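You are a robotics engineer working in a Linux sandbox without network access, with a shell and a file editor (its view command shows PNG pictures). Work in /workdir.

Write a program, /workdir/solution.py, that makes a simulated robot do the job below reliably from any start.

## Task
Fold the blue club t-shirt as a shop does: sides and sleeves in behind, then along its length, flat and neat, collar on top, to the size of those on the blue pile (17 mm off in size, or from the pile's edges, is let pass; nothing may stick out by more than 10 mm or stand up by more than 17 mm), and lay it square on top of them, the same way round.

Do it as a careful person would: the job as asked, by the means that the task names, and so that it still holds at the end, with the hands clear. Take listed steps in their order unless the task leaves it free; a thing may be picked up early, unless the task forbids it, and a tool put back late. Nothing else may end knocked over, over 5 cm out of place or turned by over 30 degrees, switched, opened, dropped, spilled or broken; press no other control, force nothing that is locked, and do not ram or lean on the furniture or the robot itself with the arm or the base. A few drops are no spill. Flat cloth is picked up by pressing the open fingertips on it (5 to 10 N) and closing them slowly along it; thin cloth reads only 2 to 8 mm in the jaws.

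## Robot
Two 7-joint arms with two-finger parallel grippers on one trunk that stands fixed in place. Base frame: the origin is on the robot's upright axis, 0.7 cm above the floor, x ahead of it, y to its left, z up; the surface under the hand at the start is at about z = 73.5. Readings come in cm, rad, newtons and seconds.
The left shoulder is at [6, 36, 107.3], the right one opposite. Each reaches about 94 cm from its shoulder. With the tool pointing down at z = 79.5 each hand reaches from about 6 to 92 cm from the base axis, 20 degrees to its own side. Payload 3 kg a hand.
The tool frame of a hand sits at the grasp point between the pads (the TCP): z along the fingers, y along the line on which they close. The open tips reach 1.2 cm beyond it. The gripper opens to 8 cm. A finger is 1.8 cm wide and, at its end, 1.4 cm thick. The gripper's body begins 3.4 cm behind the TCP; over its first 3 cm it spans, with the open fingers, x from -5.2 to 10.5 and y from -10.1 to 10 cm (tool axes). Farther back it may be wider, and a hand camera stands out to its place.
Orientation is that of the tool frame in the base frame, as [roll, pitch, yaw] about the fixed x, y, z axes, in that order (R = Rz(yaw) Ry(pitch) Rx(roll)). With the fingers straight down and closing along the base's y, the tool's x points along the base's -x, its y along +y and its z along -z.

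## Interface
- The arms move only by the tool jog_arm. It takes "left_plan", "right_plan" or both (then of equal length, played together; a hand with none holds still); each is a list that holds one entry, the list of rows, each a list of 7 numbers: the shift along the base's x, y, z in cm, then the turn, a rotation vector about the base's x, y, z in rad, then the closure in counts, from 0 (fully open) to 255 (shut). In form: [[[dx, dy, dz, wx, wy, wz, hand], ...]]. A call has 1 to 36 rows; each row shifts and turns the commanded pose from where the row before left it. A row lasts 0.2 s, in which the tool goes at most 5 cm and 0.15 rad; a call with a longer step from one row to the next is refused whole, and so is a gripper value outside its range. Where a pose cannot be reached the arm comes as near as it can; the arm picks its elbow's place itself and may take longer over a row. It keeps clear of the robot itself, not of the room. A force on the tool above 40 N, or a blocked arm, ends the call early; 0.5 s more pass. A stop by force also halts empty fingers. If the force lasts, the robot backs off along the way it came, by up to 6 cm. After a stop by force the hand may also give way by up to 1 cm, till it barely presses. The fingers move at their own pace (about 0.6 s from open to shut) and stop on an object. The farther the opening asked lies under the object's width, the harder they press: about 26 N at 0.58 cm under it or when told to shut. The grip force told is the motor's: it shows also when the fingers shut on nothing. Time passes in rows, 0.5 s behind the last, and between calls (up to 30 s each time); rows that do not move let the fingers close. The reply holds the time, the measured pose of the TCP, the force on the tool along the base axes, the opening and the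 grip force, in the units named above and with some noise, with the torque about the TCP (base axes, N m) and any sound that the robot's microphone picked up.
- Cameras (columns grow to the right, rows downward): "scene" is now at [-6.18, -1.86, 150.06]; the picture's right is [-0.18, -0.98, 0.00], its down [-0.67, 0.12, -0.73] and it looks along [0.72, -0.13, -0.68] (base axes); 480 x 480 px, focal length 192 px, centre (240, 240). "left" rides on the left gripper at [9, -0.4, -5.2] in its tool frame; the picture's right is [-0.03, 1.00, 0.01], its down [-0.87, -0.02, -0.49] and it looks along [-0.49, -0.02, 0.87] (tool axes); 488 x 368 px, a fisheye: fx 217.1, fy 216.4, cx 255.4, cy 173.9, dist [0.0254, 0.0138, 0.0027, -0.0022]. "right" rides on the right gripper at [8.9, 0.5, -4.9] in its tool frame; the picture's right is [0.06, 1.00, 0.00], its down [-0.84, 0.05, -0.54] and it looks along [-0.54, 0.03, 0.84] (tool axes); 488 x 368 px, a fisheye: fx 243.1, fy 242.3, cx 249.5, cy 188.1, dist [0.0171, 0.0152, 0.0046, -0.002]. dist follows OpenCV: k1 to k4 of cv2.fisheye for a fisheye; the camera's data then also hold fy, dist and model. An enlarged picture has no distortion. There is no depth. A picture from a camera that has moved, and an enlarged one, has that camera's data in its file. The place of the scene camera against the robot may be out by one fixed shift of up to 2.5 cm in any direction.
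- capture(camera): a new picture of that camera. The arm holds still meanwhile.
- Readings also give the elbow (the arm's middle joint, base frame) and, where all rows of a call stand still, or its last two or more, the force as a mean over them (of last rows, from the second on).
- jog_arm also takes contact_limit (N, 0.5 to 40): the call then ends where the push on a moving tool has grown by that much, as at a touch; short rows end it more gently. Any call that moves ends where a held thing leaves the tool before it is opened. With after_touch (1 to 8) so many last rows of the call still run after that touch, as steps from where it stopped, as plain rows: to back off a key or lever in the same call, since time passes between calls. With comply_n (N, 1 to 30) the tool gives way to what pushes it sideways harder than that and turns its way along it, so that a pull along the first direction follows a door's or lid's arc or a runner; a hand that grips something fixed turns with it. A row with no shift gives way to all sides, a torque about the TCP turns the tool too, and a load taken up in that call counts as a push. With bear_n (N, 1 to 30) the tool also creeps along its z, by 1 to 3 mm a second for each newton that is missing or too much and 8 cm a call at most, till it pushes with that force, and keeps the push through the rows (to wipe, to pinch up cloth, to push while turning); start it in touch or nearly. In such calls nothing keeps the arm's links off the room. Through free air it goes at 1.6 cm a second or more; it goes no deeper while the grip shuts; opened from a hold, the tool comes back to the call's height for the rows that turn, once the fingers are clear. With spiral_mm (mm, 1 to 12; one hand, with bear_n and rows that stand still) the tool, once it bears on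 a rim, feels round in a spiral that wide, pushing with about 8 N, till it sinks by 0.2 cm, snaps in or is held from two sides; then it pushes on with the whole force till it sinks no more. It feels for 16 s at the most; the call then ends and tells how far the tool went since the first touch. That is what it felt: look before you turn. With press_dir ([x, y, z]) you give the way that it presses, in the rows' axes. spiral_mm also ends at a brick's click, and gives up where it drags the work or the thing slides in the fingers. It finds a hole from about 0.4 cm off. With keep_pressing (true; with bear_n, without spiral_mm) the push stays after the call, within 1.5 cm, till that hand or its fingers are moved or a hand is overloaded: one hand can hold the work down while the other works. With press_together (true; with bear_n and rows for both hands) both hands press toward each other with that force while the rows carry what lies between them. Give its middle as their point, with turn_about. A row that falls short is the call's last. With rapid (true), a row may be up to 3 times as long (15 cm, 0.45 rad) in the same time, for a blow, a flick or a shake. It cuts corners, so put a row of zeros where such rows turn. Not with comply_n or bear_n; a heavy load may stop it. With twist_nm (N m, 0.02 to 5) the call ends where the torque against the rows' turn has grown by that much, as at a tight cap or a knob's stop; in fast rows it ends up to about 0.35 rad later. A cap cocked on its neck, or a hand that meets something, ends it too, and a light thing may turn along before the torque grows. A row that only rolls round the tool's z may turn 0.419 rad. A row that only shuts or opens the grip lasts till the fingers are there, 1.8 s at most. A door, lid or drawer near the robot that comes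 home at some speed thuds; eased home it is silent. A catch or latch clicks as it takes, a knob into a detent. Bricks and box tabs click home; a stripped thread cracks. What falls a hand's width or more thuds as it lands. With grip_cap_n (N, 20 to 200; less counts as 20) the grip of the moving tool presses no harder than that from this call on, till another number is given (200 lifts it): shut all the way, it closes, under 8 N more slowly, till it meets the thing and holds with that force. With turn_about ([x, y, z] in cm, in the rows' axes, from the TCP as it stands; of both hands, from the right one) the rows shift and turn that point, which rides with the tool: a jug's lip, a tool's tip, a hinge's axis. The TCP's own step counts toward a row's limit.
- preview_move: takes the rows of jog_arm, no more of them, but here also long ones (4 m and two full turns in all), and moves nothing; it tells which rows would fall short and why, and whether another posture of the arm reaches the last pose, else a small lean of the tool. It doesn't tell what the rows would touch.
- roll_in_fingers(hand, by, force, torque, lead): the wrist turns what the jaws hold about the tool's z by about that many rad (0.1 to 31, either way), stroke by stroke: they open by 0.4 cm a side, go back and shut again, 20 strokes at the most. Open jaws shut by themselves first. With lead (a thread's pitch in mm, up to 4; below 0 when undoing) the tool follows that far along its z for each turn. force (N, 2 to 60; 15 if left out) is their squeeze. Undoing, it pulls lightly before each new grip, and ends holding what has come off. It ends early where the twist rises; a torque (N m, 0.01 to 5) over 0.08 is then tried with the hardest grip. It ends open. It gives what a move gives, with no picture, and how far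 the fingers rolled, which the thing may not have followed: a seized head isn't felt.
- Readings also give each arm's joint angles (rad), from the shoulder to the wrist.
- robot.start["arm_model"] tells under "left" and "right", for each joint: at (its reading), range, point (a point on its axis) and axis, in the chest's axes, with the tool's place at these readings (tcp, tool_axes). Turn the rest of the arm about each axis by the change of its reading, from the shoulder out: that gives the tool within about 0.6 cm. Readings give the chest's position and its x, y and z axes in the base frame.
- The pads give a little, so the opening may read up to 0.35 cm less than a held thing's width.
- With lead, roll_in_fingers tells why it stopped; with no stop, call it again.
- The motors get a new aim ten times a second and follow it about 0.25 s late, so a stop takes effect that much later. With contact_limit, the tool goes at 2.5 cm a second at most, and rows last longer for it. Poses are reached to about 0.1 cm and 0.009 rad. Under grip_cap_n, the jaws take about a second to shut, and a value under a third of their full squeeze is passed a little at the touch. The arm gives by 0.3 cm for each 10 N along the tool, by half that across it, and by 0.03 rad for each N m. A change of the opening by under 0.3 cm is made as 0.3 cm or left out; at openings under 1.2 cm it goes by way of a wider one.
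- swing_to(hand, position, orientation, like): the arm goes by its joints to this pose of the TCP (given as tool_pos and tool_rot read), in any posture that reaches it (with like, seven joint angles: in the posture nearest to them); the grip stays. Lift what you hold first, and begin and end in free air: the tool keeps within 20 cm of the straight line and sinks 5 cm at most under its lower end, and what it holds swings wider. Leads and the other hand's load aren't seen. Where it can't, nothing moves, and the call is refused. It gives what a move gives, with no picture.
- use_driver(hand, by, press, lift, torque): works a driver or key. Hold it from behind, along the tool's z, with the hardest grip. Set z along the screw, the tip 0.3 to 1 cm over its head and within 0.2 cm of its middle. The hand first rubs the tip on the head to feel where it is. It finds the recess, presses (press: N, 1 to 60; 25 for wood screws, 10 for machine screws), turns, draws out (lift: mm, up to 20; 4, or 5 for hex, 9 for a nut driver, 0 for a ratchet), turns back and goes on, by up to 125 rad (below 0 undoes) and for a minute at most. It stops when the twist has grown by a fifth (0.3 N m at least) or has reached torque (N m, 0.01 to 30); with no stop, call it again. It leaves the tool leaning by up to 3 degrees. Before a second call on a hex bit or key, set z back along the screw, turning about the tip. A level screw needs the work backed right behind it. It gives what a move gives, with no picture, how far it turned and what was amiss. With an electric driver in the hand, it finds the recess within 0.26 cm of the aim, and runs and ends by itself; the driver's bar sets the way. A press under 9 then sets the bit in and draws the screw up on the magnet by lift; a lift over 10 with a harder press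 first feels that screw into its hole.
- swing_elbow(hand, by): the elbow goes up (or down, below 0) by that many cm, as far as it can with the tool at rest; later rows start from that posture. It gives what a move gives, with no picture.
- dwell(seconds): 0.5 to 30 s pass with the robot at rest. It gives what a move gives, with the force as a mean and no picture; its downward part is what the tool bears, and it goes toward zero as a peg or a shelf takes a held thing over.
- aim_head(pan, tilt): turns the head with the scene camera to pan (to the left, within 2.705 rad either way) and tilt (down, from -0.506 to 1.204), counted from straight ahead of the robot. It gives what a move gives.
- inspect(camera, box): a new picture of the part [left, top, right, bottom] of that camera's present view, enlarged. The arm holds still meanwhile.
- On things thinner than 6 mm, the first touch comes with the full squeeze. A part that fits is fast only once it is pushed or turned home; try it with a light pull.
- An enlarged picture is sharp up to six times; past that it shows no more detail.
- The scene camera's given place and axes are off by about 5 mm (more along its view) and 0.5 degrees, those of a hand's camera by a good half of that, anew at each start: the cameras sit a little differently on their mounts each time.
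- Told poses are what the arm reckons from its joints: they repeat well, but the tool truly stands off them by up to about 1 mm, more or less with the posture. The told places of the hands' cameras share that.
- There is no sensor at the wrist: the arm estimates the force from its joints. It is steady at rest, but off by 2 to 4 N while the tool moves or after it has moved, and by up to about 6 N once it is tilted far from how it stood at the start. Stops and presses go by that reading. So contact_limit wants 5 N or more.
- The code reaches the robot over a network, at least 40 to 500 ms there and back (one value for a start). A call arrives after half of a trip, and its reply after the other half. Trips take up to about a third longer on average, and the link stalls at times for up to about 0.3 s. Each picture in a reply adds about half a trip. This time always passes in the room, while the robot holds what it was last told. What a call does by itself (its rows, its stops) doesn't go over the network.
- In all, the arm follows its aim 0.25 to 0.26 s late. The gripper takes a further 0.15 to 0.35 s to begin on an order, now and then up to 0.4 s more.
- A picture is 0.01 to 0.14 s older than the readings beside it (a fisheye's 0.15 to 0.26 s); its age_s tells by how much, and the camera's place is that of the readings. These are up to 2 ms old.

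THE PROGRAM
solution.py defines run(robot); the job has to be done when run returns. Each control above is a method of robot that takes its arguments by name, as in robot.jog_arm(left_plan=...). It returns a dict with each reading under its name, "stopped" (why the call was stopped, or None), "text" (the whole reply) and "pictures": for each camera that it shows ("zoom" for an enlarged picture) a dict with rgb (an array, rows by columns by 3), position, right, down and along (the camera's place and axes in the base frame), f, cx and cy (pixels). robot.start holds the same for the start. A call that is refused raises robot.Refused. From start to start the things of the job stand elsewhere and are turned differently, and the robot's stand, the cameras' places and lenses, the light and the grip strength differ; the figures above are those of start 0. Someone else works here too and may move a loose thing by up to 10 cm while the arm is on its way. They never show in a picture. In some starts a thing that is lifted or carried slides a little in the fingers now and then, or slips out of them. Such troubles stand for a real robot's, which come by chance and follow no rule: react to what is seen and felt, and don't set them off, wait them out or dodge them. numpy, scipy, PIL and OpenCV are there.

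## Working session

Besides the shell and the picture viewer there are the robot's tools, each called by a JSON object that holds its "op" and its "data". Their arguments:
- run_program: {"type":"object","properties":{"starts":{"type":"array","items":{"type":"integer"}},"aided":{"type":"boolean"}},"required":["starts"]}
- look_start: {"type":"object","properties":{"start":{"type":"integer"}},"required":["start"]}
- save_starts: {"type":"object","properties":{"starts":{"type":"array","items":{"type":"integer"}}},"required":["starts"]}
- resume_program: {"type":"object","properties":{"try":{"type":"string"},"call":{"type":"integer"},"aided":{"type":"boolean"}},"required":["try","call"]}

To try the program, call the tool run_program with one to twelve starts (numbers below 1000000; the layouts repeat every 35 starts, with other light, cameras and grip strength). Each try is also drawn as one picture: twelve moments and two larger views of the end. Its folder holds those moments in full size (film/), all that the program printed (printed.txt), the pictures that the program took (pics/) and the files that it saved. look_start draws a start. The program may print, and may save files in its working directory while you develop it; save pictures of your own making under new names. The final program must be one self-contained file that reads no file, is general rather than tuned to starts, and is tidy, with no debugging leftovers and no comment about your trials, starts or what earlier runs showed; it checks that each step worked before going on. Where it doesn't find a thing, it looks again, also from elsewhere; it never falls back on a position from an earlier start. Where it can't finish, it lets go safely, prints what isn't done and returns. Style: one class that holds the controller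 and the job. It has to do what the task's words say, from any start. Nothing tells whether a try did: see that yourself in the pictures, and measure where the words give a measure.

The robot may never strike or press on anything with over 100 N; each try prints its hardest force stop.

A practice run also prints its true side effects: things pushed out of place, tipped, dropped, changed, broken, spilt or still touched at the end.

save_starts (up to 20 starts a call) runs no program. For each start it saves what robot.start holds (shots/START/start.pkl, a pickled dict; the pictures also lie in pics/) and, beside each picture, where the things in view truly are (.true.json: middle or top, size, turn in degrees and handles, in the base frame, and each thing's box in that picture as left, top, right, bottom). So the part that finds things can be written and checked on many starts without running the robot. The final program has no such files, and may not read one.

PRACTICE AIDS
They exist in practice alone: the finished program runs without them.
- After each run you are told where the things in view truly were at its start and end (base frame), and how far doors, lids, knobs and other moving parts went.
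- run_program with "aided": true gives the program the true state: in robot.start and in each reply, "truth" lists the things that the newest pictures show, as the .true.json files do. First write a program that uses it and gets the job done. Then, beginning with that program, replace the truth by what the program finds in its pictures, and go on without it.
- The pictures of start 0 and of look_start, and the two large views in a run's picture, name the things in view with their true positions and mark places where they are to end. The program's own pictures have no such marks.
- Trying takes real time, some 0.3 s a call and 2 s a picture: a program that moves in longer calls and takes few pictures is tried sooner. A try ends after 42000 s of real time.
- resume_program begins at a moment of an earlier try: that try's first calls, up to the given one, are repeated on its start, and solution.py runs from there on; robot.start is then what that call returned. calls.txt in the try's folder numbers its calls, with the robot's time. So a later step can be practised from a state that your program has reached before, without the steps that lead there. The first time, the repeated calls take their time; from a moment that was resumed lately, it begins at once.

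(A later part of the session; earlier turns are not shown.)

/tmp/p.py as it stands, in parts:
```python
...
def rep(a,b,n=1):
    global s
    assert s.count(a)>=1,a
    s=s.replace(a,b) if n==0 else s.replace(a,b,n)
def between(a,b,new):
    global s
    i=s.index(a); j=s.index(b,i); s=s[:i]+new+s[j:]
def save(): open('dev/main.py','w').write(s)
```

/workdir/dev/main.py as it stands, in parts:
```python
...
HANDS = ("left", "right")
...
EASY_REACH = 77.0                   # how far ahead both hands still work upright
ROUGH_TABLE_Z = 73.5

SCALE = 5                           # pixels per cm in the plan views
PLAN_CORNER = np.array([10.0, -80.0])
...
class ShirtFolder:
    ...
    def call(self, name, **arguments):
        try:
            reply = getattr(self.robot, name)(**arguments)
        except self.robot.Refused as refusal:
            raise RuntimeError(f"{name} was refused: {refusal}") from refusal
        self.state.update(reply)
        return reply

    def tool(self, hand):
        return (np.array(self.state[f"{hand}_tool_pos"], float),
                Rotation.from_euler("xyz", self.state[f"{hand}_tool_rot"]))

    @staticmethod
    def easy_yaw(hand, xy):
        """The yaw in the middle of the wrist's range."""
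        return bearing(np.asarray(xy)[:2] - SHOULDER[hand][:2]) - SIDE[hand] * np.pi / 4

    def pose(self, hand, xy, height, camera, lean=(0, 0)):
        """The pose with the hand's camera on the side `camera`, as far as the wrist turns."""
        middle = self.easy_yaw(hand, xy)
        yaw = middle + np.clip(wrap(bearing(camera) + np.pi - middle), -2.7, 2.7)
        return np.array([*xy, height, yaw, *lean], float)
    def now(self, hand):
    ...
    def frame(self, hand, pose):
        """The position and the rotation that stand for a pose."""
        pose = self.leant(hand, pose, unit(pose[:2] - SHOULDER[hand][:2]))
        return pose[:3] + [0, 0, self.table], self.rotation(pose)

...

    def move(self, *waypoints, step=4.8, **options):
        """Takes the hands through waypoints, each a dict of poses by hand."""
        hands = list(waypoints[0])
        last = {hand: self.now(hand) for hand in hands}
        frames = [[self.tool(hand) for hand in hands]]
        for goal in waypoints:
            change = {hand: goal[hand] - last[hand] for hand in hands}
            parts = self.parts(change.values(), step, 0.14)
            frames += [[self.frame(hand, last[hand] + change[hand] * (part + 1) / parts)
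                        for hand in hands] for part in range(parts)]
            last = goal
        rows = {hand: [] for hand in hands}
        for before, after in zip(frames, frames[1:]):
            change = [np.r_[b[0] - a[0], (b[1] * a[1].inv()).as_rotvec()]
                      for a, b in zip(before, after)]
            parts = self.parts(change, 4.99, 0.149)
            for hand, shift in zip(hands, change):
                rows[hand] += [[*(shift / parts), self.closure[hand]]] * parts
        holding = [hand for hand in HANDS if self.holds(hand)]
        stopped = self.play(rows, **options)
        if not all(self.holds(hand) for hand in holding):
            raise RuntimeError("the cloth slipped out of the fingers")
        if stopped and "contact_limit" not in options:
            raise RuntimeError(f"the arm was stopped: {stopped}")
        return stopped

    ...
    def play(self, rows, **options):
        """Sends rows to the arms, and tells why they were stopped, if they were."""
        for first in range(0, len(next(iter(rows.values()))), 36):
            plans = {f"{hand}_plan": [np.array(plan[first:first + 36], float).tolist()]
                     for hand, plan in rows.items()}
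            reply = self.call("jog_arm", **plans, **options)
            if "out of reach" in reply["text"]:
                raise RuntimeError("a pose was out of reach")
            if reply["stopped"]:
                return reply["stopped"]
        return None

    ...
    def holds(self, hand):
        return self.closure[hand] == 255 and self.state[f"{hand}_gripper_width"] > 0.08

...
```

```bash
cd /workdir && cat dev/view.py | head -40; R=runs/031_start23; python3 dev/view.py 3 480 $R/v06_shirt.pkl $R/v08_shirt.pkl $R/v11_shirt.pkl $R/v12_shirt.pkl $R/v25_shirt.pkl $R/v26_shirt.pkl
```

```text
# usage: view.py COLS SIZE files(pkl)...  -> /tmp/m.png ; plan views with robot at the bottom (x up, y left)
import sys,pickle,os; sys.path.insert(0,'/workdir/dev')
from main import *; from mont import mont
def sample(shot,P):
    rays=P-shot['position']; x,y,z=(rays@shot[a] for a in('right','down','along'))
    if shot.get('model')=='fisheye':
        r=np.hypot(x,y)+1e-9; a=np.arctan2(r,z); g=a*np.polyval([*shot['dist'][::-1],1],a*a)/r
    else: g=1/np.maximum(z,1e-3)
    return cv2.remap(shot['rgb'][...,::-1].copy(),(shot['cx']+shot['f']*x*g).astype(np.float32),(shot['cy']+shot.get('fy',shot['f'])*y*g).astype(np.float32),cv2.INTER_CUBIC)
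def render(f,R=None,N=480):
    d=pickle.load(open(f,'rb')); sh=d['shot']; sh['blueness']=sh['blueness'].astype(np.float32); tag=d['tag']
    if tag=='hang':
        l,r=[d['hands'][h][:3]+[0,0,d['table']] for h in HANDS]; t=np.linspace(-30,30,N); A,D=np.meshgrid(-t,t+25)
        im=sample(sh,(l+r)/2+A[...,None]*unit(l-r)-D[...,None]*[0,0,1])
        for k in range(0,56,10): cv2.line(im,(0,int((k+5)*N/60)),(10,int((k+5)*N/60)),(0,255,255),1)
    else:
        R=R or float(os.environ.get('R',0)) or {'shirt':30,'trail':36}.get(tag,17); c=np.array(d['centre']); t=np.linspace(R,-R,N); Y,X=np.meshgrid(c[1]+t,c[0]+t)
        im=sample(sh,np.dstack([X,Y,X*0+d['table']+d['height']]))
        im=np.clip(im*(150/max(60,np.percentile(im,70))),0,255).astype(np.uint8)
        px=lambda p:(int(round((c[1]+R-p[1])*N/2/R)),int(round((c[0]+R-p[0])*N/2/R)))
        x=d['ctx']
        if x['origin'] is not None: cv2.drawMarker(im,px(x['origin']),(0,255,0),0,10)
        for g in d['pinch']:
            e=left_of(heading(g[3]))*1.5; cv2.line(im,px(g[:2]-e),px(g[:2]+e),(0,0,255),2)
        p=d['pile']
        if p and tag in('pile','stack'):
            q=[p['centre']+a*p['length']/2*p['axis']+b*p['width']/2*left_of(p['axis']) for a,b in((1,1),(1,-1),(-1,-1),(-1,1))]
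            cv2.polylines(im,[np.array([px(a) for a in q])],True,(0,255,255),1)
        for t_ in d['truth'] or []:
            if t_['name'].startswith('blue club') and 'own_corners' in t_:
                for i,q in enumerate(t_['own_corners']): cv2.circle(im,px(q),3,(255,0,255),-1); cv2.putText(im,str(i),px(q),0,.6,(255,0,255),2)
        cv2.line(im,(5,N-5),(5+int(10*N/2/R),N-5),(0,255,255),2)
    cv2.putText(im,f.split('start')[-1].replace('.pkl','').replace('/',' ')+' n%d'%d['n'],(3,22),0,0.8,(0,255,255),2)
    return im
if __name__=='__main__':
    mont([render(f) for f in sys.argv[3:]],cols=int(sys.argv[1]),size=int(sys.argv[2]))
```

View /tmp/m.png

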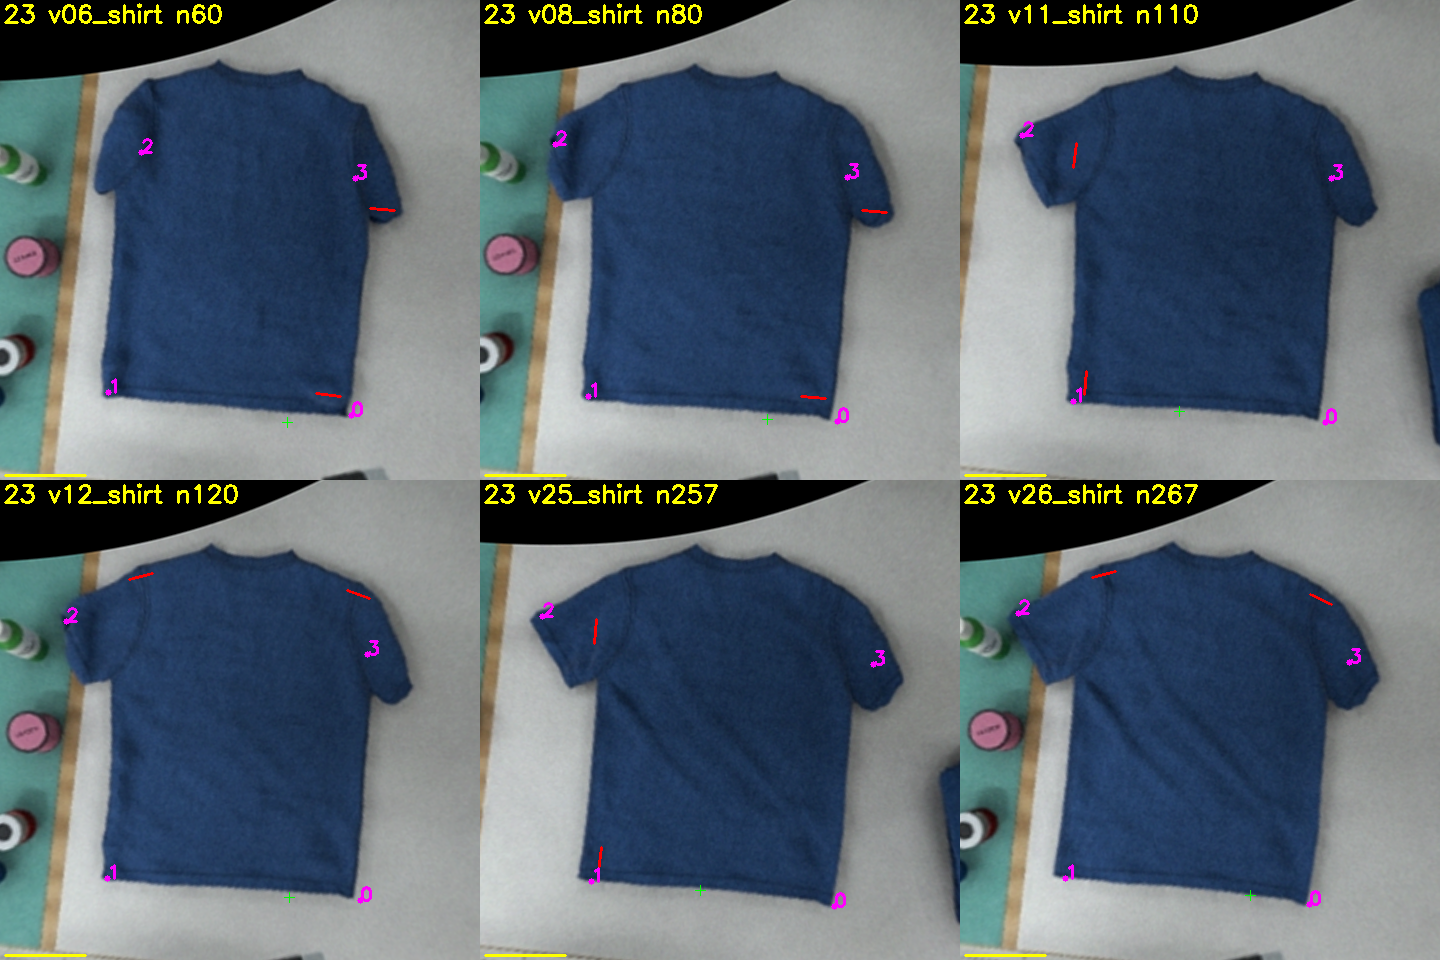

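```bash
cd /workdir && for s in 5 18; do echo "== $s"; grep -v "elbow to wall" runs/031_start$s/log.txt | cut -c1-150 | awk '!seen[$0]++' | head -64 | grep -v "^    pinch\|^draw_out"; done
```

```text
== 5
NARROWER [0.2 2.4]
survey n0 t0 real0
      > 7 jog_arm stopped in row 21 (left hand): the force on the tool changed by as much as was asked; the commanded pose now lies on the row's line,
    table 74.42 yaw -3.7 near 47.6 mat 61.0 origin [49.8  8.5] pile c[ 68.4 -33.8] a-22.6 L21.8 W18.0 h3.54 e[ 67.4 -32.7] ea-22.6
    look 16 c[66.8  1.4] a-6.2 L18.4 W21.5 area 352 flat/sl 0 0.922 0.961 off -6.8 open 0.24 top 7.3
    fit 0.45 axis 86 crease 0 hem 0 sleeves 0
pick n16 t28 real24 right
lay_hanging_side_out n28 t58 real278
    look 33 c[76.9  4.8] a0.4 L27.9 W31.0 area 901 flat/sl 0 1.106 0.976 off -0.8 open 0.58 top 4.2
    fit 0.89 axis 2 crease 6 hem 2 sleeves 2
lay_by_hem n33 t75 real428
    look 45 c[63.1  4.4] a-13.6 L34.3 W32.2 area 1134 flat/sl 0 0.929 0.800 off -5.4 open 0.76 top 3.6
    fit 0.86 axis -155 crease 12 hem 1 sleeves 1
pick n45 t109 real649 left
lay_hanging_side_out n57 t148 real981
    look 62 c[78.2  5.9] a-3.1 L25.9 W31.8 area 870 flat/sl 0 1.179 1.049 off -0.5 open 0.59 top 3.8
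    fit 0.88 axis -6 crease 4 hem 2 sleeves 2
lay_by_hem n62 t161 real1093
    look 74 c[64.2  8.6] a-1.9 L35.7 W31.8 area 1156 flat/sl 0 0.751 0.773 off 1.5 open 0.78 top 3.5
    fit 0.86 axis -4 crease 12 hem 2 sleeves 0
pick n74 t198 real1287 right
lay_hanging_side_out n86 t234 real1531
    look 91 c[78.   8.1] a-4.0 L23.1 W29.9 area 726 flat/sl 0 1.233 1.317 off 1.4 open 0.47 top 5.5
    fit 0.84 axis 44 crease 2 hem 2 sleeves 1
lay_by_hem n91 t252 real1664
    look 103 c[66.4 11.1] a-1.9 L39.5 W31.0 area 962 flat/sl 0 0.529 0.526 off 4.1 open 0.66 top 3.7
    fit 0.74 axis -1 crease 12 hem 0 sleeves 0
pick n103 t289 real1892 right
lay_hanging_side_out n115 t320 real2113
    look 122 c[81.2  6.5] a61.2 L32.2 W19.4 area 664 flat/sl 0 0.691 0.445 off 12.7 open 0.45 top 5.4
    fit 0.79 axis -102 crease 2 hem 0 sleeves 0
pick n122 t336 real2225 left
lay_hanging_side_out n134 t368 real2387
    look 139 c[75.6  8.1] a-4.8 L27.0 W32.8 area 897 flat/sl 0 1.132 1.149 off 1.1 open 0.59 top 5.3
    fit 0.87 axis 146 crease 4 hem 1 sleeves 2
lay_hanging_side_out n145 t396 real2485
    look 150 c[73.7  6.3] a-1.5 L30.9 W32.0 area 1049 flat/sl 0 1.065 1.035 off -0.0 open 0.69 top 4.0
    fit 0.93 axis 2 crease 10 hem 2 sleeves 2
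lay_by_hem n150 t408 real2564
    look 162 c[64.5  7.3] a-3.8 L36.5 W31.9 area 1191 flat/sl 0 0.770 0.751 off -0.2 open 0.8 top 3.6
    fit 0.85 axis -4 crease 12 hem 2 sleeves 0
pick n162 t446 real2698 right
== 18
NARROWER [0.9 5.4]
survey n0 t0 real0
      > 7 jog_arm stopped in row 24 (left hand): the force on the tool changed by as much as was asked; the commanded pose now lies on the row's line,
    table 74.15 yaw -7.5 near 30.6 mat 39.5 origin [38.7  2.5] pile c[ 56.1 -43.8] a75.5 L21.9 W18.2 h3.03 e[ 54.9 -45. ] ea75.5
    look 28 c[59.8 -7.9] a-38.5 L24.0 W18.0 area 353 flat/sl 0 0.498 0.588 off -16.8 open 0.24 top 7.3
    fit 0.42 axis -80 crease 2 hem 0 sleeves 0
pick n28 t46 real34 right
lay_hanging_side_out n40 t73 real230
    look 45 c[64.5 -3.1] a-4.4 L32.0 W31.2 area 1006 flat/sl 0 0.925 0.844 off -1.5 open 0.67 top 3.8
    fit 0.88 axis 5 crease 10 hem 2 sleeves 1
lay_by_hem n45 t85 real339
    look 57 c[58.1 -2.5] a-17.0 L42.0 W31.0 area 1317 flat/sl 0 0.736 0.683 off -3.9 open 0.87 top 4.2
    fit 0.90 axis -13 crease 20 hem 2 sleeves 2
lay_by_shoulders n57 t118 real526
    look 70 c[61.9  8.3] a-7.5 L42.7 W31.2 area 1336 flat/sl 1 0.665 0.652 off 8.7 open 0.88 top 3.3
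    fit 0.91 axis -7 crease 22 hem 2 sleeves 0
unroll_sleeve n70 t150 real739
    slide 77 [-1.3 -9.6]
    look 80 c[60.7 -0.2] a-4.8 L42.6 W31.7 area 1396 flat/sl 1 0.758 0.672 off 0.5 open 0.93 top 2.7
    fit 0.93 axis -4 crease 22 hem 2 sleeves 1
unroll_sleeve n80 t171 real829
    slide 87 [ 1.5 11.4]
    look 90 c[61.8 10.6] a-5.8 L42.4 W31.8 area 1424 flat/sl 1 0.729 0.779 off 11.3 open 0.96 top 2.1
    fit 0.94 axis -7 crease 20 hem 2 sleeves 2
unroll_sleeve n90 t201 real924
    slide 97 [ -1.6 -12.2]
    look 100 c[59.7 -0.6] a-4.0 L42.2 W31.7 area 1446 flat/sl 1 0.806 0.800 off 0.2 open 0.97 top 1.6
    fit 0.94 axis -4 crease 22 hem 2 sleeves 2
fold_side n100 t222 real998 right
    look 112 c[59.6  2.6] a-5.2 L42.6 W23.7 area 1067 flat/sl 0 0.717 0.553 off 3.1 open 0.73 top 3.6
fold_side n112 t253 real1134 left
    look 124 c[58.8 -1.7] a-4.3 L42.7 W14.8 area 675 flat/sl 0 0.553 0.448 off -1.1 open 0.47 top 3.5
Trying again: a side fold came out crooked.
let_go n124 t284 real1264
    look 129 c[58.9 -1.7] a-4.4 L42.7 W14.7 area 674 flat/sl 0 0.553 0.447 off -1.1 open 0.47 top 3.5
    fit 0.50 axis 5 crease 16 hem 0 sleeves 0
pick n129 t294 real1273 right
lay_hanging_side_out n141 t332 real1529
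    look 146 c[63.5 -0.5] a3.0 L32.1 W27.4 area 954 flat/sl 0 0.895 0.886 off 2.8 open 0.63 top 4.7
    fit 0.84 axis 128 crease 8 hem 0 sleeves 2
lay_hanging_side_out n152 t360 real1673
    look 157 c[61.3 -0.2] a-5.5 L32.7 W31.5 area 1101 flat/sl 0 0.988 1.028 off 0.7 open 0.73 top 3.7
    fit 0.94 axis -7 crease 12 hem 2 sleeves 2
lay_by_hem n157 t373 real1768
    look 169 c[61.4  0.5] a-8.6 L43.5 W30.7 area 1395 flat/sl 1 0.697 0.701 off 0.8 open 0.92 top 3.5
    fit 0.94 axis -7 crease 24 hem 2 sleeves 2
pick n169 t412 real1959 right
lay_hanging_side_out n181 t442 real2176
    look 186 c[67.5  3.2] a-23.8 L24.2 W32.4 area 751 flat/sl 0 1.006 1.292 off -0.6 open 0.49 top 5.8
```

```bash
cd /workdir && R=runs/031_start5; python3 dev/view.py 5 340 $(ls $R/v*.pkl | sed -n 2,16p)
```

```text
(no output)
```

View /tmp/m.png

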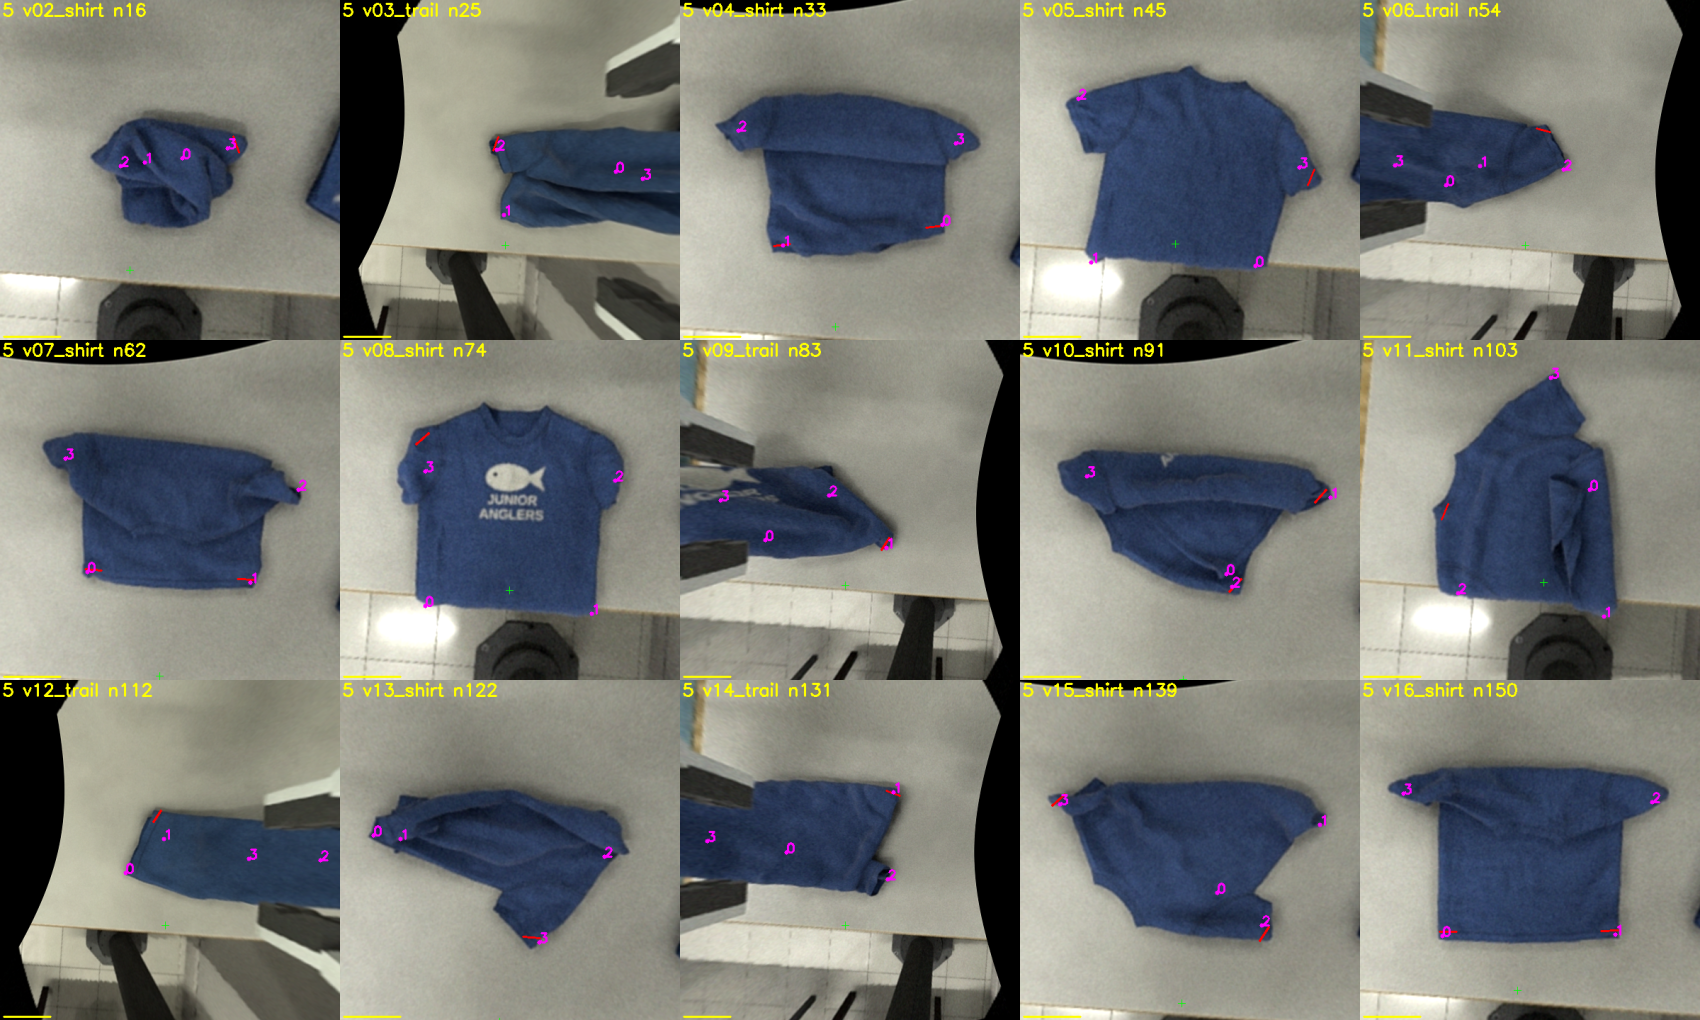

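```bash
cd /workdir && for s in 17; do echo "== $s"; grep -v "elbow to wall" runs/031_start$s/log.txt | cut -c1-170 | head -40 | grep -v "^draw_out"; done; for s in 6 19 31; do echo "== $s"; grep -v "^    " runs/031_start$s/log.txt | cut -d' ' -f1,3 | tr '\n' ' '; echo; grep "look" runs/031_start$s/log.txt | sed 's/.*flat\/sl//' | tr '\n' '|'; echo; done
```

```text
== 17
NARROWER [0.2 2.4]
survey n0 t0 real0
      > 7 jog_arm stopped in row 19 (left hand): the force on the tool changed by as much as was asked; the commanded pose now lies on the row's line, as far along as the
    table 74.90 yaw 13.8 near 32.9 mat 48.5 origin [35.5 15. ] pile c[ 64.7 -20.1] a8.8 L21.7 W18.2 h3.06 e[ 63.2 -19.4] ea8.8
    look 18 c[48.2 25.9] a15.4 L18.3 W21.2 area 345 flat/sl 0 0.892 0.958 off 8.1 open 0.23 top 7.3
    fit 0.44 axis 112 crease 0 hem 0 sleeves 0
pick n18 t37 real27 right
    pinch 24 diff 0.05 r [57.3 16.8  1.2] lean0.00 F4 w0.41 dt 10.1
    pinch 30  l [52.8 24.5  1.4] lean0.01 F5 w0.35 dt 6.8
lay_hanging_side_out n30 t68 real263
    look 35 c[62.6 18.4] a18.8 L28.2 W30.6 area 906 flat/sl 0 1.117 0.996 off -1.7 open 0.59 top 4.6
    fit 0.88 axis 28 crease 6 hem 2 sleeves 2
lay_by_hem n35 t81 real393
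    pinch 41 diff 0.07 l [46.  25.4  1.5] lean0.01 F4 w0.28 r [57.5  3.4  1.6] lean0.01 F4 w0.54 dt 13.6
      > 42 jog_arm right hand out of reach, approached as far as the arm can: row 18 (row 18: the arm is stretched; short by 2.4 cm and 0.052 rad)
Spreading goes on after a setback: a pose was out of reach.
    pinch 50  l [53.  26.   1.4] lean0.00 F5 w0.60 dt 11.9
lay_hanging_side_out n50 t133 real798
    look 57 c[65.7 24.7] a88.3 L31.3 W17.5 area 544 flat/sl 0 0.520 0.396 off 16.1 open 0.38 top 5.9
    fit 0.68 axis -76 crease 0 hem 0 sleeves 0
pick n57 t149 real936 left
    pinch 63 diff 0.06 l [72.7  1.7  1.2] lean0.00 F8 w0.35 dt 10.7
    pinch 69  r [58.7 23.8  1.7] lean0.06 F4 w0.52 dt 13.5
lay_hanging_side_out n69 t191 real1280
    look 74 c[65.6 19.3] a20.4 L20.6 W39.0 area 812 flat/sl 0 1.382 1.241 off -0.7 open 0.54 top 5.1
    fit 0.87 axis -64 crease 4 hem 2 sleeves 2
pick n74 t205 real1420 right
    pinch 80 diff 0.03 r [56.6  1.4  1.4] lean0.01 F5 w0.45 dt 14.8
    pinch 86  l [52.2 27.4  1.5] lean0.00 F6 w0.35 dt 7.7
lay_hanging_side_out n86 t240 real1655
    look 91 c[60.2 22.3] a13.8 L32.7 W31.6 area 1057 flat/sl 0 0.923 0.983 off 1.2 open 0.71 top 3.6
    fit 0.87 axis 14 crease 8 hem 2 sleeves 2
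lay_by_hem n91 t252 real1750
    pinch 97 diff 0.05 l [42.7 31.6  1.4] lean0.01 F6 w0.45 r [49.7  5.9  1.5] lean0.00 F6 w0.47 dt 11.4
      > 98 jog_arm right hand out of reach, approached as far as the arm can: row 18 (row 18: the arm is stretched; short by 2.4 cm and 0.052 rad)
Spreading goes on after a setback: a pose was out of reach.
== 6
NARROWER 2.4] survey t0 pick t28 draw_out t45 lay_hanging_side_out t59 lay_by_hem t73 lay_by_shoulders t111 unroll_sleeve t147 unroll_sleeve t168 unroll_sleeve t197 fold_side t220 fold_side t248 fold_length t281 carry_to_pile t304 touch_stack t335 pat_flat t342 square_up t355 The lies let_go t360 end t367 
 0 0.635 0.660 off -12.8 open 0.24 top 7.2| 0 1.061 0.976 off -0.7 open 0.6 top 4.2| 0 0.767 0.664 off -5.2 open 0.83 top 3.5| 1 0.624 0.656 off 8.2 open 0.89 top 2.7| 1 0.719 0.676 off 0.4 open 0.94 top 3.0| 1 0.705 0.765 off 9.7 open 0.96 top 2.5| 1 0.797 0.781 off 0.4 open 0.98 top 1.5| 0 0.718 0.562 off 2.9 open 0.74 top 3.2| 0 0.498 0.478 off -0.4 open 0.5 top 3.9| 0 0.494 0.480 off -0.2 open 0.5 top 3.9| 0 0.663 0.676 off 2.3 open 0.26 top 4.0|
== 19
NARROWER 5.4] survey t0 pick t27 draw_out t39 lay_hanging_side_out t52 lay_by_hem t64 lay_by_shoulders t98 unroll_sleeve t132 unroll_sleeve t153 unroll_sleeve t180 fold_side t201 fold_side t232 fold_length t261 carry_to_pile t283 touch_stack t317 pat_flat t324 square_up t337 The lies let_go t419 end t424 
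 0 0.890 0.972 off 3.2 open 0.24 top 7.3| 0 0.902 0.826 off 0.7 open 0.67 top 4.2| 0 0.766 0.665 off -3.3 open 0.9 top 3.0| 1 0.728 0.658 off 7.9 open 0.93 top 2.4| 1 0.786 0.685 off 0.6 open 0.95 top 2.0| 1 0.703 0.770 off 11.4 open 0.99 top 2.9| 1 0.812 0.792 off 0.2 open 1.0 top 1.5| 0 0.714 0.559 off 3.4 open 0.73 top 2.7| 0 0.522 0.459 off -0.9 open 0.46 top 4.0| 0 0.527 0.459 off -0.9 open 0.46 top 4.0| 0 0.647 0.662 off 3.2 open 0.24 top 4.3|
== 31
NARROWER 5.4] survey t0 pick t29 draw_out t40 lay_hanging_side_out t59 lay_by_hem t72 lay_by_shoulders t111 unroll_sleeve t142 unroll_sleeve t164 Spreading on unroll_sleeve t194 unroll_sleeve t215 unroll_sleeve t246 fold_side t268 fold_side t300 fold_length t334 carry_to_pile t357 touch_stack t384 pat_flat t391 square_up t404 The lies let_go t414 end t420 
 0 0.512 0.567 off -11.7 open 0.24 top 7.4| 0 0.940 0.852 off -0.2 open 0.65 top 4.1| 0 0.761 0.736 off -2.2 open 0.87 top 3.3| 1 0.677 0.607 off 7.9 open 0.91 top 3.1| 1 0.790 0.645 off 0.4 open 0.94 top 2.2| 1 0.795 0.741 off 6.1 open 0.96 top 2.6| 1 0.807 0.779 off 1.0 open 0.98 top 1.8| 1 0.700 0.782 off 11.2 open 0.99 top 1.4| 1 0.804 0.790 off -0.5 open 0.99 top 1.4| 0 0.711 0.562 off 2.8 open 0.73 top 3.6| 0 0.539 0.448 off -1.6 open 0.44 top 4.3| 0 0.540 0.448 off -1.6 open 0.44 top 4.3| 0 0.690 0.694 off 4.5 open 0.24 top 4.6|
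```

```bash
cd /workdir && cat dev/ld.py dev/res.py dev/p.py dev/zs.sh; cat dev/tab.py | head -30; python3 dev/tab.py | head -40
```

```text
import sys,pickle,glob; sys.path.insert(0,'/workdir/dev')
from main import *; from mont import mont; from view import render
np.set_printoptions(precision=1,suppress=True,linewidth=200)
class _R:
    start={}
def ld(fn):
    d=pickle.load(open(fn,'rb')); d['shot']['blueness']=d['shot']['blueness'].astype(np.float32)
    f=ShirtFolder(_R); f.table=d['table']; vars(f).update(d['ctx']); f.pile=SimpleNamespace(**d['pile'])
    T=[t for t in d['truth'] or [] if t['name'].startswith('blue club')]; d['T']=T[0] if T else None
    return f,d
def shirt(fn):
    f,d=ld(fn); v=f.plan_view(d['shot'],d['height']); m=f.shirt_in(v); return f,d,v,f.measure(m,PLAN[m].mean(0),f.ahead)
def uv(p,x): x=np.asarray(x)[...,:2]-p.foot; return np.stack([x@left_of(p.axis),x@p.axis],-1)
# usage: res.py ctx.pkl < body   -> builds solution.py that restores ctx and runs body(d)
import sys,pickle,numpy as np,textwrap
d=pickle.load(open(sys.argv[1],'rb'))
L=lambda v: 'np.array(%r)'%v.tolist() if isinstance(v,np.ndarray) else repr(float(v))
s=open('dev/main.py').read()+open('dev/hook.py').read()
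s+='def body(d):\n'+textwrap.indent(sys.stdin.read(),'    ')
s+='\ndef run(robot):\n    d=Dev(robot); d.table=%r\n'%float(d['table'])
for k,v in d['ctx'].items(): s+='    d.%s=%s\n'%(k,L(v))
s+='    d.pile=SimpleNamespace(%s)\n'%','.join('%s=%s'%(k,L(v)) for k,v in d['pile'].items())
s+='''    d.state.setdefault('arm_model',{h:{'range':[[-3.648,2.077]]*7} for h in HANDS})
    for h in HANDS: d.closure[h]=255 if d.state[h+'_gripper_force']>5 else max(0,round(255*(1-d.state[h+'_gripper_width']/8)))
    go(d,lambda:body(d))
'''
open('solution.py','w').write(s)
import re
s=open('dev/main.py').read()
def rep(a,b,n=1):
    global s
    assert s.count(a)>=1,a
    s=s.replace(a,b) if n==0 else s.replace(a,b,n)
def between(a,b,new):
    global s
    i=s.index(a); j=s.index(b,i); s=s[:i]+new+s[j:]
def save(): open('dev/main.py','w').write(s)
cd /workdir; r=$(ls -d runs/* | tail -1); grep -v "^  File\|^    [a-z~. =_]*[(~^]\|    truth" $r/log.txt | cut -c1-170; python3 dev/view.py 1 400 $(ls $r/v*stack.pkl | tail -1); cp /tmp/m.png /tmp/a.png; python3 dev/z.py 400 $(ls $r/pics/*zoom.png | wc -l) $r; python3 -c "
import cv2,numpy as np; cv2.imwrite('/tmp/m.png',np.hstack([cv2.imread('/tmp/m.png'),cv2.imread('/tmp/a.png')]))"; python3 dev/t6.py $r
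import sys,pickle; sys.path.insert(0,'/workdir/dev')
from geo import *; from mont import mont
K=3; X0,Y0=0,-90
G=np.stack(np.meshgrid(X0+np.arange(135*K)/K,Y0+np.arange(190*K)/K),-1)
def plan(cam,im,z):
    uv=project(cam,np.dstack([G,np.full(G.shape[:2],z)])).astype(np.float32)
    return cv2.remap(im,uv[...,0],uv[...,1],cv2.INTER_LINEAR)
def blueness(rgb):
    f=cv2.GaussianBlur(rgb.astype(np.float32),(0,0),0.7)+4
    s=np.log(f[...,2]/f[...,0]); return s-np.median(s)
def line(P,angles):
    best=(0,0,0)
    for a in angles:
        d=P@[np.cos(a),np.sin(a)]; b=np.arange(-20,120,.5); h=np.convolve(np.histogram(d,b)[0],np.ones(4),'same'); i=h.argmax()
        if h[i]>best[0]: best=(h[i],a,b[i])
    return best
ims=[]
for s in range(35):
    st=pickle.load(open(f'shots/{s}/start.pkl','rb')); cam=st['pictures']['scene']; T,pl=truth(s); sh=T['blue club t-shirt']; zt=sh['own_corners'][0][2]-.1
    B=plan(cam,blueness(cam['rgb']),zt); P=G[B<-0.3]; c=np.array(sh['centre'][:2])
    n,a,d=line(P[(P[:,0]<c[0]+5)&(np.abs(P[:,1]-c[1])<50)],np.radians(np.arange(-25,25,.5)))
    e=np.array([np.cos(a),np.sin(a)]); nn=np.array([-e[1],e[0]])
    Q=P[(P@e>d+3)&(P@e<d+65)&(P@nn>c@nn)]; n2,_,m=line(Q,[a+np.pi/2])
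    pc=np.array(max(pl,key=lambda p:p['top_z'])['centre'][:2]) if pl else np.zeros(2)
    print(s,'yaw %.0f near %.0f (x at y=10: %.0f) n%d mat %.0f n%d | pile a %.0f b %.0f (mat-b %.0f) xy %s | heap a %.0f b %.0f'%(np.degrees(a),d,(d-10*e[1])/e[0],n,m,n2,pc@e-d,pc@nn,m-pc@nn,pc.round(),c@e-d,c@nn))
    im=plan(cam,cam['rgb'],zt)[...,::-1].copy(); px=lambda p:tuple(((p-[X0,Y0])*K).astype(int))
    C=[e*d+nn*m,e*(d+70)+nn*m,e*(d+70)+nn*(m-100),e*d+nn*(m-100)]
    for i in range(4): cv2.line(im,px(C[i]),px(C[i-1]),(0,0,255),1)
    ims.append(np.ascontiguousarray(im.transpose(1,0,2)[::-1,::-1]))
mont([ims[i] for i in (0,2,3,5,8,11,12,18,25,29,30,32)],cols=4,size=400)
0 yaw -2 near 42 (x at y=10: 43) n1739 mat 41 n564 | pile a 25 b -34 (mat-b 75) xy [ 67. -35.] | heap a 22 b -2
1 yaw -9 near 34 (x at y=10: 36) n1317 mat 48 n429 | pile a 20 b -32 (mat-b 80) xy [ 48. -40.] | heap a 30 b 4
2 yaw 12 near 46 (x at y=10: 45) n1787 mat 17 n962 | pile a -46 b 0 (mat-b 17) xy [0. 0.] | heap a 25 b -23
3 yaw 3 near 26 (x at y=10: 25) n607 mat 39 n485 | pile a 22 b -33 (mat-b 72) xy [ 49. -30.] | heap a 22 b -2
4 yaw 6 near 26 (x at y=10: 25) n1008 mat 35 n681 | pile a 30 b -34 (mat-b 69) xy [ 59. -28.] | heap a 28 b -1
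5 yaw -4 near 46 (x at y=10: 47) n1564 mat 47 n330 | pile a 24 b -30 (mat-b 77) xy [ 69. -35.] | heap a 21 b 5
6 yaw -6 near 32 (x at y=10: 33) n1704 mat 47 n894 | pile a 36 b -24 (mat-b 71) xy [ 65. -31.] | heap a 30 b 11
7 yaw -14 near 34 (x at y=10: 38) n1188 mat 46 n682 | pile a 24 b -31 (mat-b 78) xy [ 49. -44.] | heap a 26 b 1
8 yaw -2 near 43 (x at y=10: 43) n1728 mat 40 n904 | pile a 25 b -33 (mat-b 72) xy [ 67. -36.] | heap a 24 b 4
9 yaw -6 near 34 (x at y=10: 35) n1715 mat 46 n936 | pile a 23 b -24 (mat-b 69) xy [ 54. -30.] | heap a 19 b 12
10 yaw 14 near 38 (x at y=10: 37) n1427 mat 16 n549 | pile a 19 b -57 (mat-b 73) xy [ 68. -42.] | heap a 23 b -22
11 yaw 4 near 30 (x at y=10: 29) n1184 mat 23 n815 | pile a 23 b -53 (mat-b 76) xy [ 56. -48.] | heap a 24 b -21
12 yaw 4 near 25 (x at y=10: 24) n1407 mat 36 n949 | pile a 18 b -36 (mat-b 72) xy [ 46. -32.] | heap a 30 b -7
13 yaw -7 near 34 (x at y=10: 35) n674 mat 76 n164 | pile a 30 b -35 (mat-b 111) xy [ 59. -43.] | heap a 25 b 14
14 yaw 4 near 30 (x at y=10: 30) n1054 mat 44 n518 | pile a 30 b -32 (mat-b 76) xy [ 62. -28.] | heap a 32 b 2
15 yaw 0 near 32 (x at y=10: 32) n1766 mat 42 n1066 | pile a 37 b -32 (mat-b 73) xy [ 69. -32.] | heap a 25 b -2
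16 yaw 6 near 30 (x at y=10: 29) n1243 mat 36 n736 | pile a 28 b -41 (mat-b 76) xy [ 62. -35.] | heap a 27 b -6
17 yaw 12 near 33 (x at y=10: 32) n820 mat 50 n210 | pile a 26 b -34 (mat-b 84) xy [ 65. -20.] | heap a 21 b 14
18 yaw -8 near 30 (x at y=10: 32) n1089 mat 40 n491 | pile a 31 b -36 (mat-b 76) xy [ 56. -44.] | heap a 28 b 1
19 yaw -6 near 24 (x at y=10: 26) n729 mat 38 n380 | pile a 32 b -37 (mat-b 74) xy [ 53. -42.] | heap a 26 b 4
20 yaw -4 near 29 (x at y=10: 30) n1059 mat 44 n668 | pile a 28 b -36 (mat-b 80) xy [ 54. -39.] | heap a 21 b -0
21 yaw 10 near 40 (x at y=10: 38) n1752 mat 24 n758 | pile a 20 b -48 (mat-b 71) xy [ 67. -37.] | heap a 25 b -18
22 yaw 11 near 28 (x at y=10: 27) n871 mat 46 n551 | pile a 22 b -36 (mat-b 82) xy [ 56. -26.] | heap a 22 b 13
23 yaw -6 near 28 (x at y=10: 29) n1349 mat 40 n716 | pile a 22 b -26 (mat-b 67) xy [ 46. -31.] | heap a 23 b 7
24 yaw -6 near 36 (x at y=10: 37) n1040 mat 46 n203 | pile a 27 b -32 (mat-b 78) xy [ 59. -39.] | heap a 24 b 15
25 yaw -2 near 45 (x at y=10: 45) n1802 mat 45 n644 | pile a 28 b -31 (mat-b 76) xy [ 72. -35.] | heap a 23 b 3
26 yaw -14 near 34 (x at y=10: 37) n1138 mat 40 n689 | pile a 21 b -32 (mat-b 73) xy [ 46. -44.] | heap a 24 b -3
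27 yaw 11 near 32 (x at y=10: 31) n1224 mat 38 n785 | pile a 32 b -32 (mat-b 70) xy [ 69. -19.] | heap a 24 b 4
28 yaw 5 near 36 (x at y=10: 35) n1116 mat 37 n541 | pile a 30 b -34 (mat-b 71) xy [ 69. -28.] | heap a 24 b 1
29 yaw -10 near 34 (x at y=10: 36) n1505 mat 45 n787 | pile a 32 b -25 (mat-b 70) xy [ 61. -35.] | heap a 29 b 1
30 yaw -4 near 46 (x at y=10: 47) n1482 mat 39 n512 | pile a 27 b -35 (mat-b 74) xy [ 71. -40.] | heap a 25 b -3
31 yaw -14 near 44 (x at y=10: 48) n1815 mat 45 n482 | pile a 24 b -29 (mat-b 74) xy [ 60. -45.] | heap a 26 b 12
32 yaw 2 near 24 (x at y=10: 23) n485 mat 72 n140 | pile a 35 b -28 (mat-b 100) xy [ 60. -26.] | heap a 22 b 13
33 yaw 8 near 30 (x at y=10: 28) n1280 mat 32 n891 | pile a 17 b -48 (mat-b 80) xy [ 53. -41.] | heap a 28 b -2
34 yaw 14 near 44 (x at y=10: 42) n1575 mat 25 n492 | pile a 19 b -51 (mat-b 76) xy [ 73. -34.] | heap a 28 b -11
```

```bash
cd /workdir && ls runs/031_start5/pics | head -8; cat dev/mont.py | head -20; python3 dev/mont.py 4 420 $(for s in 5 17 2 31 ; do ls runs/031_start$s/pics/*left.png | sed -n 2p; done) $(for s in 5 17 2 31 ; do ls runs/031_start$s/pics/*scene.png | sed -n 2p; done)
```

```text
000_left.json
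000_left.png
000_right.json
000_right.png
000_scene.json
000_scene.png
003_right.json
003_right.png
import sys, cv2, numpy as np, os
def mont(files,out='/tmp/m.png',cols=3,size=488):
    ims=[]
    for f in files:
        im=cv2.imread(f) if isinstance(f,str) else f
        k=size/max(im.shape[:2]); im=cv2.resize(im,None,fx=k,fy=k,interpolation=cv2.INTER_AREA if k<1 else cv2.INTER_CUBIC)
        if isinstance(f,str): cv2.putText(im,f.replace('runs/','').replace('pics/','')[-40:],(3,14),0,0.45,(0,255,255),1)
        ims.append(im)
    H=max(i.shape[0] for i in ims); W=max(i.shape[1] for i in ims)
    ims=[cv2.copyMakeBorder(i,0,H-i.shape[0],0,W-i.shape[1],0) for i in ims]
    while len(ims)%cols: ims.append(ims[0]*0)
    cv2.imwrite(out,np.vstack([np.hstack(ims[i:i+cols]) for i in range(0,len(ims),cols)]))
if __name__=='__main__':
    mont(sys.argv[3:],cols=int(sys.argv[1]),size=int(sys.argv[2]))
```

View /tmp/m.png

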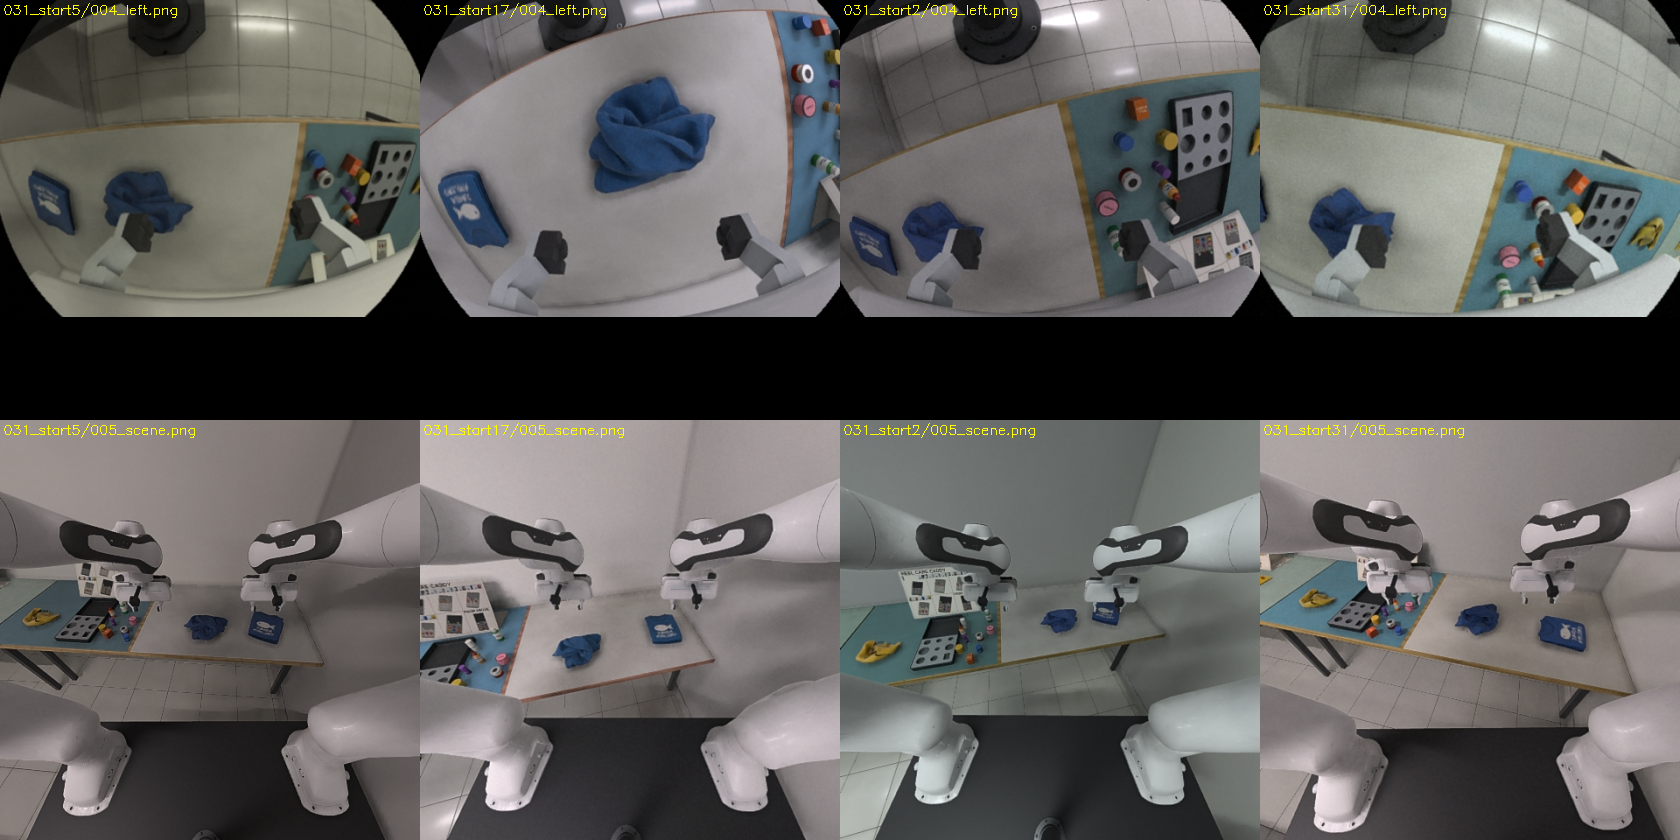

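```bash
cd /workdir
cp dev/main.py dev/main_031.py
python3 - <<'E'
exec(open('dev/p.py').read())
between('    def move(self','    @staticmethod\n    def parts','''    def rows(self, waypoints, step, coarseness=1):
        """The rows that take the hands through waypoints, each a dict of poses by hand."""
        hands = list(waypoints[0])
        last = {hand: self.now(hand) for hand in hands}
        frames = [[self.tool(hand) for hand in hands]]
        for goal in waypoints:
            change = {hand: goal[hand] - last[hand] for hand in hands}
            parts = self.parts(change.values(), step * coarseness, 0.14 * coarseness)
            frames += [[self.frame(hand, last[hand] + change[hand] * (part + 1) / parts)
                        for hand in hands] for part in range(parts)]
            last = goal
        rows = {hand: [] for hand in hands}
        for before, after in zip(frames, frames[1:]):
            change = [np.r_[b[0] - a[0], (b[1] * a[1].inv()).as_rotvec()]
                      for a, b in zip(before, after)]
            parts = self.parts(change, 4.99 * coarseness, 0.149 * coarseness)
            for hand, shift in zip(hands, change):
                rows[hand] += [[*(shift / parts), self.closure[hand]]] * parts
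        return rows

    @staticmethod
    def plans(rows, first=0):
        return {f"{hand}_plan": [np.array(plan[first:first + MOST_ROWS], float).tolist()]
                for hand, plan in rows.items()}

    def feasible(self, *waypoints):
        """Whether the arms would get through the waypoints without falling short."""
        reply = self.call("preview_move", **self.plans(self.rows(waypoints, 4.8, 6)))
        return "short by" not in reply["text"]

    def move(self, *waypoints, step=4.8, **options):
        """Takes the hands through waypoints, and tells whether a touch ended the move."""
        holding = [hand for hand in HANDS if self.holds(hand)]
        stopped = self.play(self.rows(waypoints, step), **options)
        if not all(self.holds(hand) for hand in holding):
            raise RuntimeError("the cloth slipped out of the fingers")
        if stopped and "contact_limit" not in options:
            raise RuntimeError(f"the arm was stopped: {stopped}")
        return stopped

''')
between('        for first in range(0, len(next','            if "out of reach"','''        for first in range(0, len(next(iter(rows.values()))), MOST_ROWS):
            reply = self.call("jog_arm", **self.plans(rows, first), **options)
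''')
rep('ROUGH_TABLE_Z = 73.5\n','ROUGH_TABLE_Z = 73.5\nMOST_ROWS = 36                      # in one call\n')
save()
E
grep -rh "preview" runs/*/log.txt 2>/dev/null | head -5; grep -l preview_move dev/*.py; grep -rh -m3 "short by\|would" runs/0[01]*/log.txt | cut -c1-260 | head
```

```text
dev/main.py
   > left hand out of reach, approached as far as the arm can: row 24 (row 24: the arm would meet the other arm; short by 0.7 cm and 0.122 rad)
   > right hand out of reach, approached as far as the arm can: row 24 (row 24: the arm would meet the other arm; short by 1.0 cm and 0.052 rad)
   > right hand out of reach, approached as far as the arm can: row 1 (row 1: the arm would meet the other arm; short by 1.9 cm and 0.07 rad)
left hand would fall short: row 3 (row 3: the arm would meet the other arm; short by 1.4 cm and 0.105 rad; another posture of the arm reaches the last pose)
right hand would fall short: row 3 (row 3: the arm would meet the other arm; short by 1.1 cm and 0.07 rad; another posture of the arm reaches the last pose)
   > left hand out of reach, approached as far as the arm can: row 8 (row 8: the arm would meet the other arm; short by 1.5 cm and 0.0 rad)
      > 9 jog_arm right hand out of reach, approached as far as the arm can: row 18 (row 18: the arm would meet the other arm; short by 1.7 cm and 0.087 rad)
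      > 21 jog_arm right hand out of reach, approached as far as the arm can: row 6 (row 6: the arm would meet the other arm; short by 1.7 cm and 0.017 rad)
```

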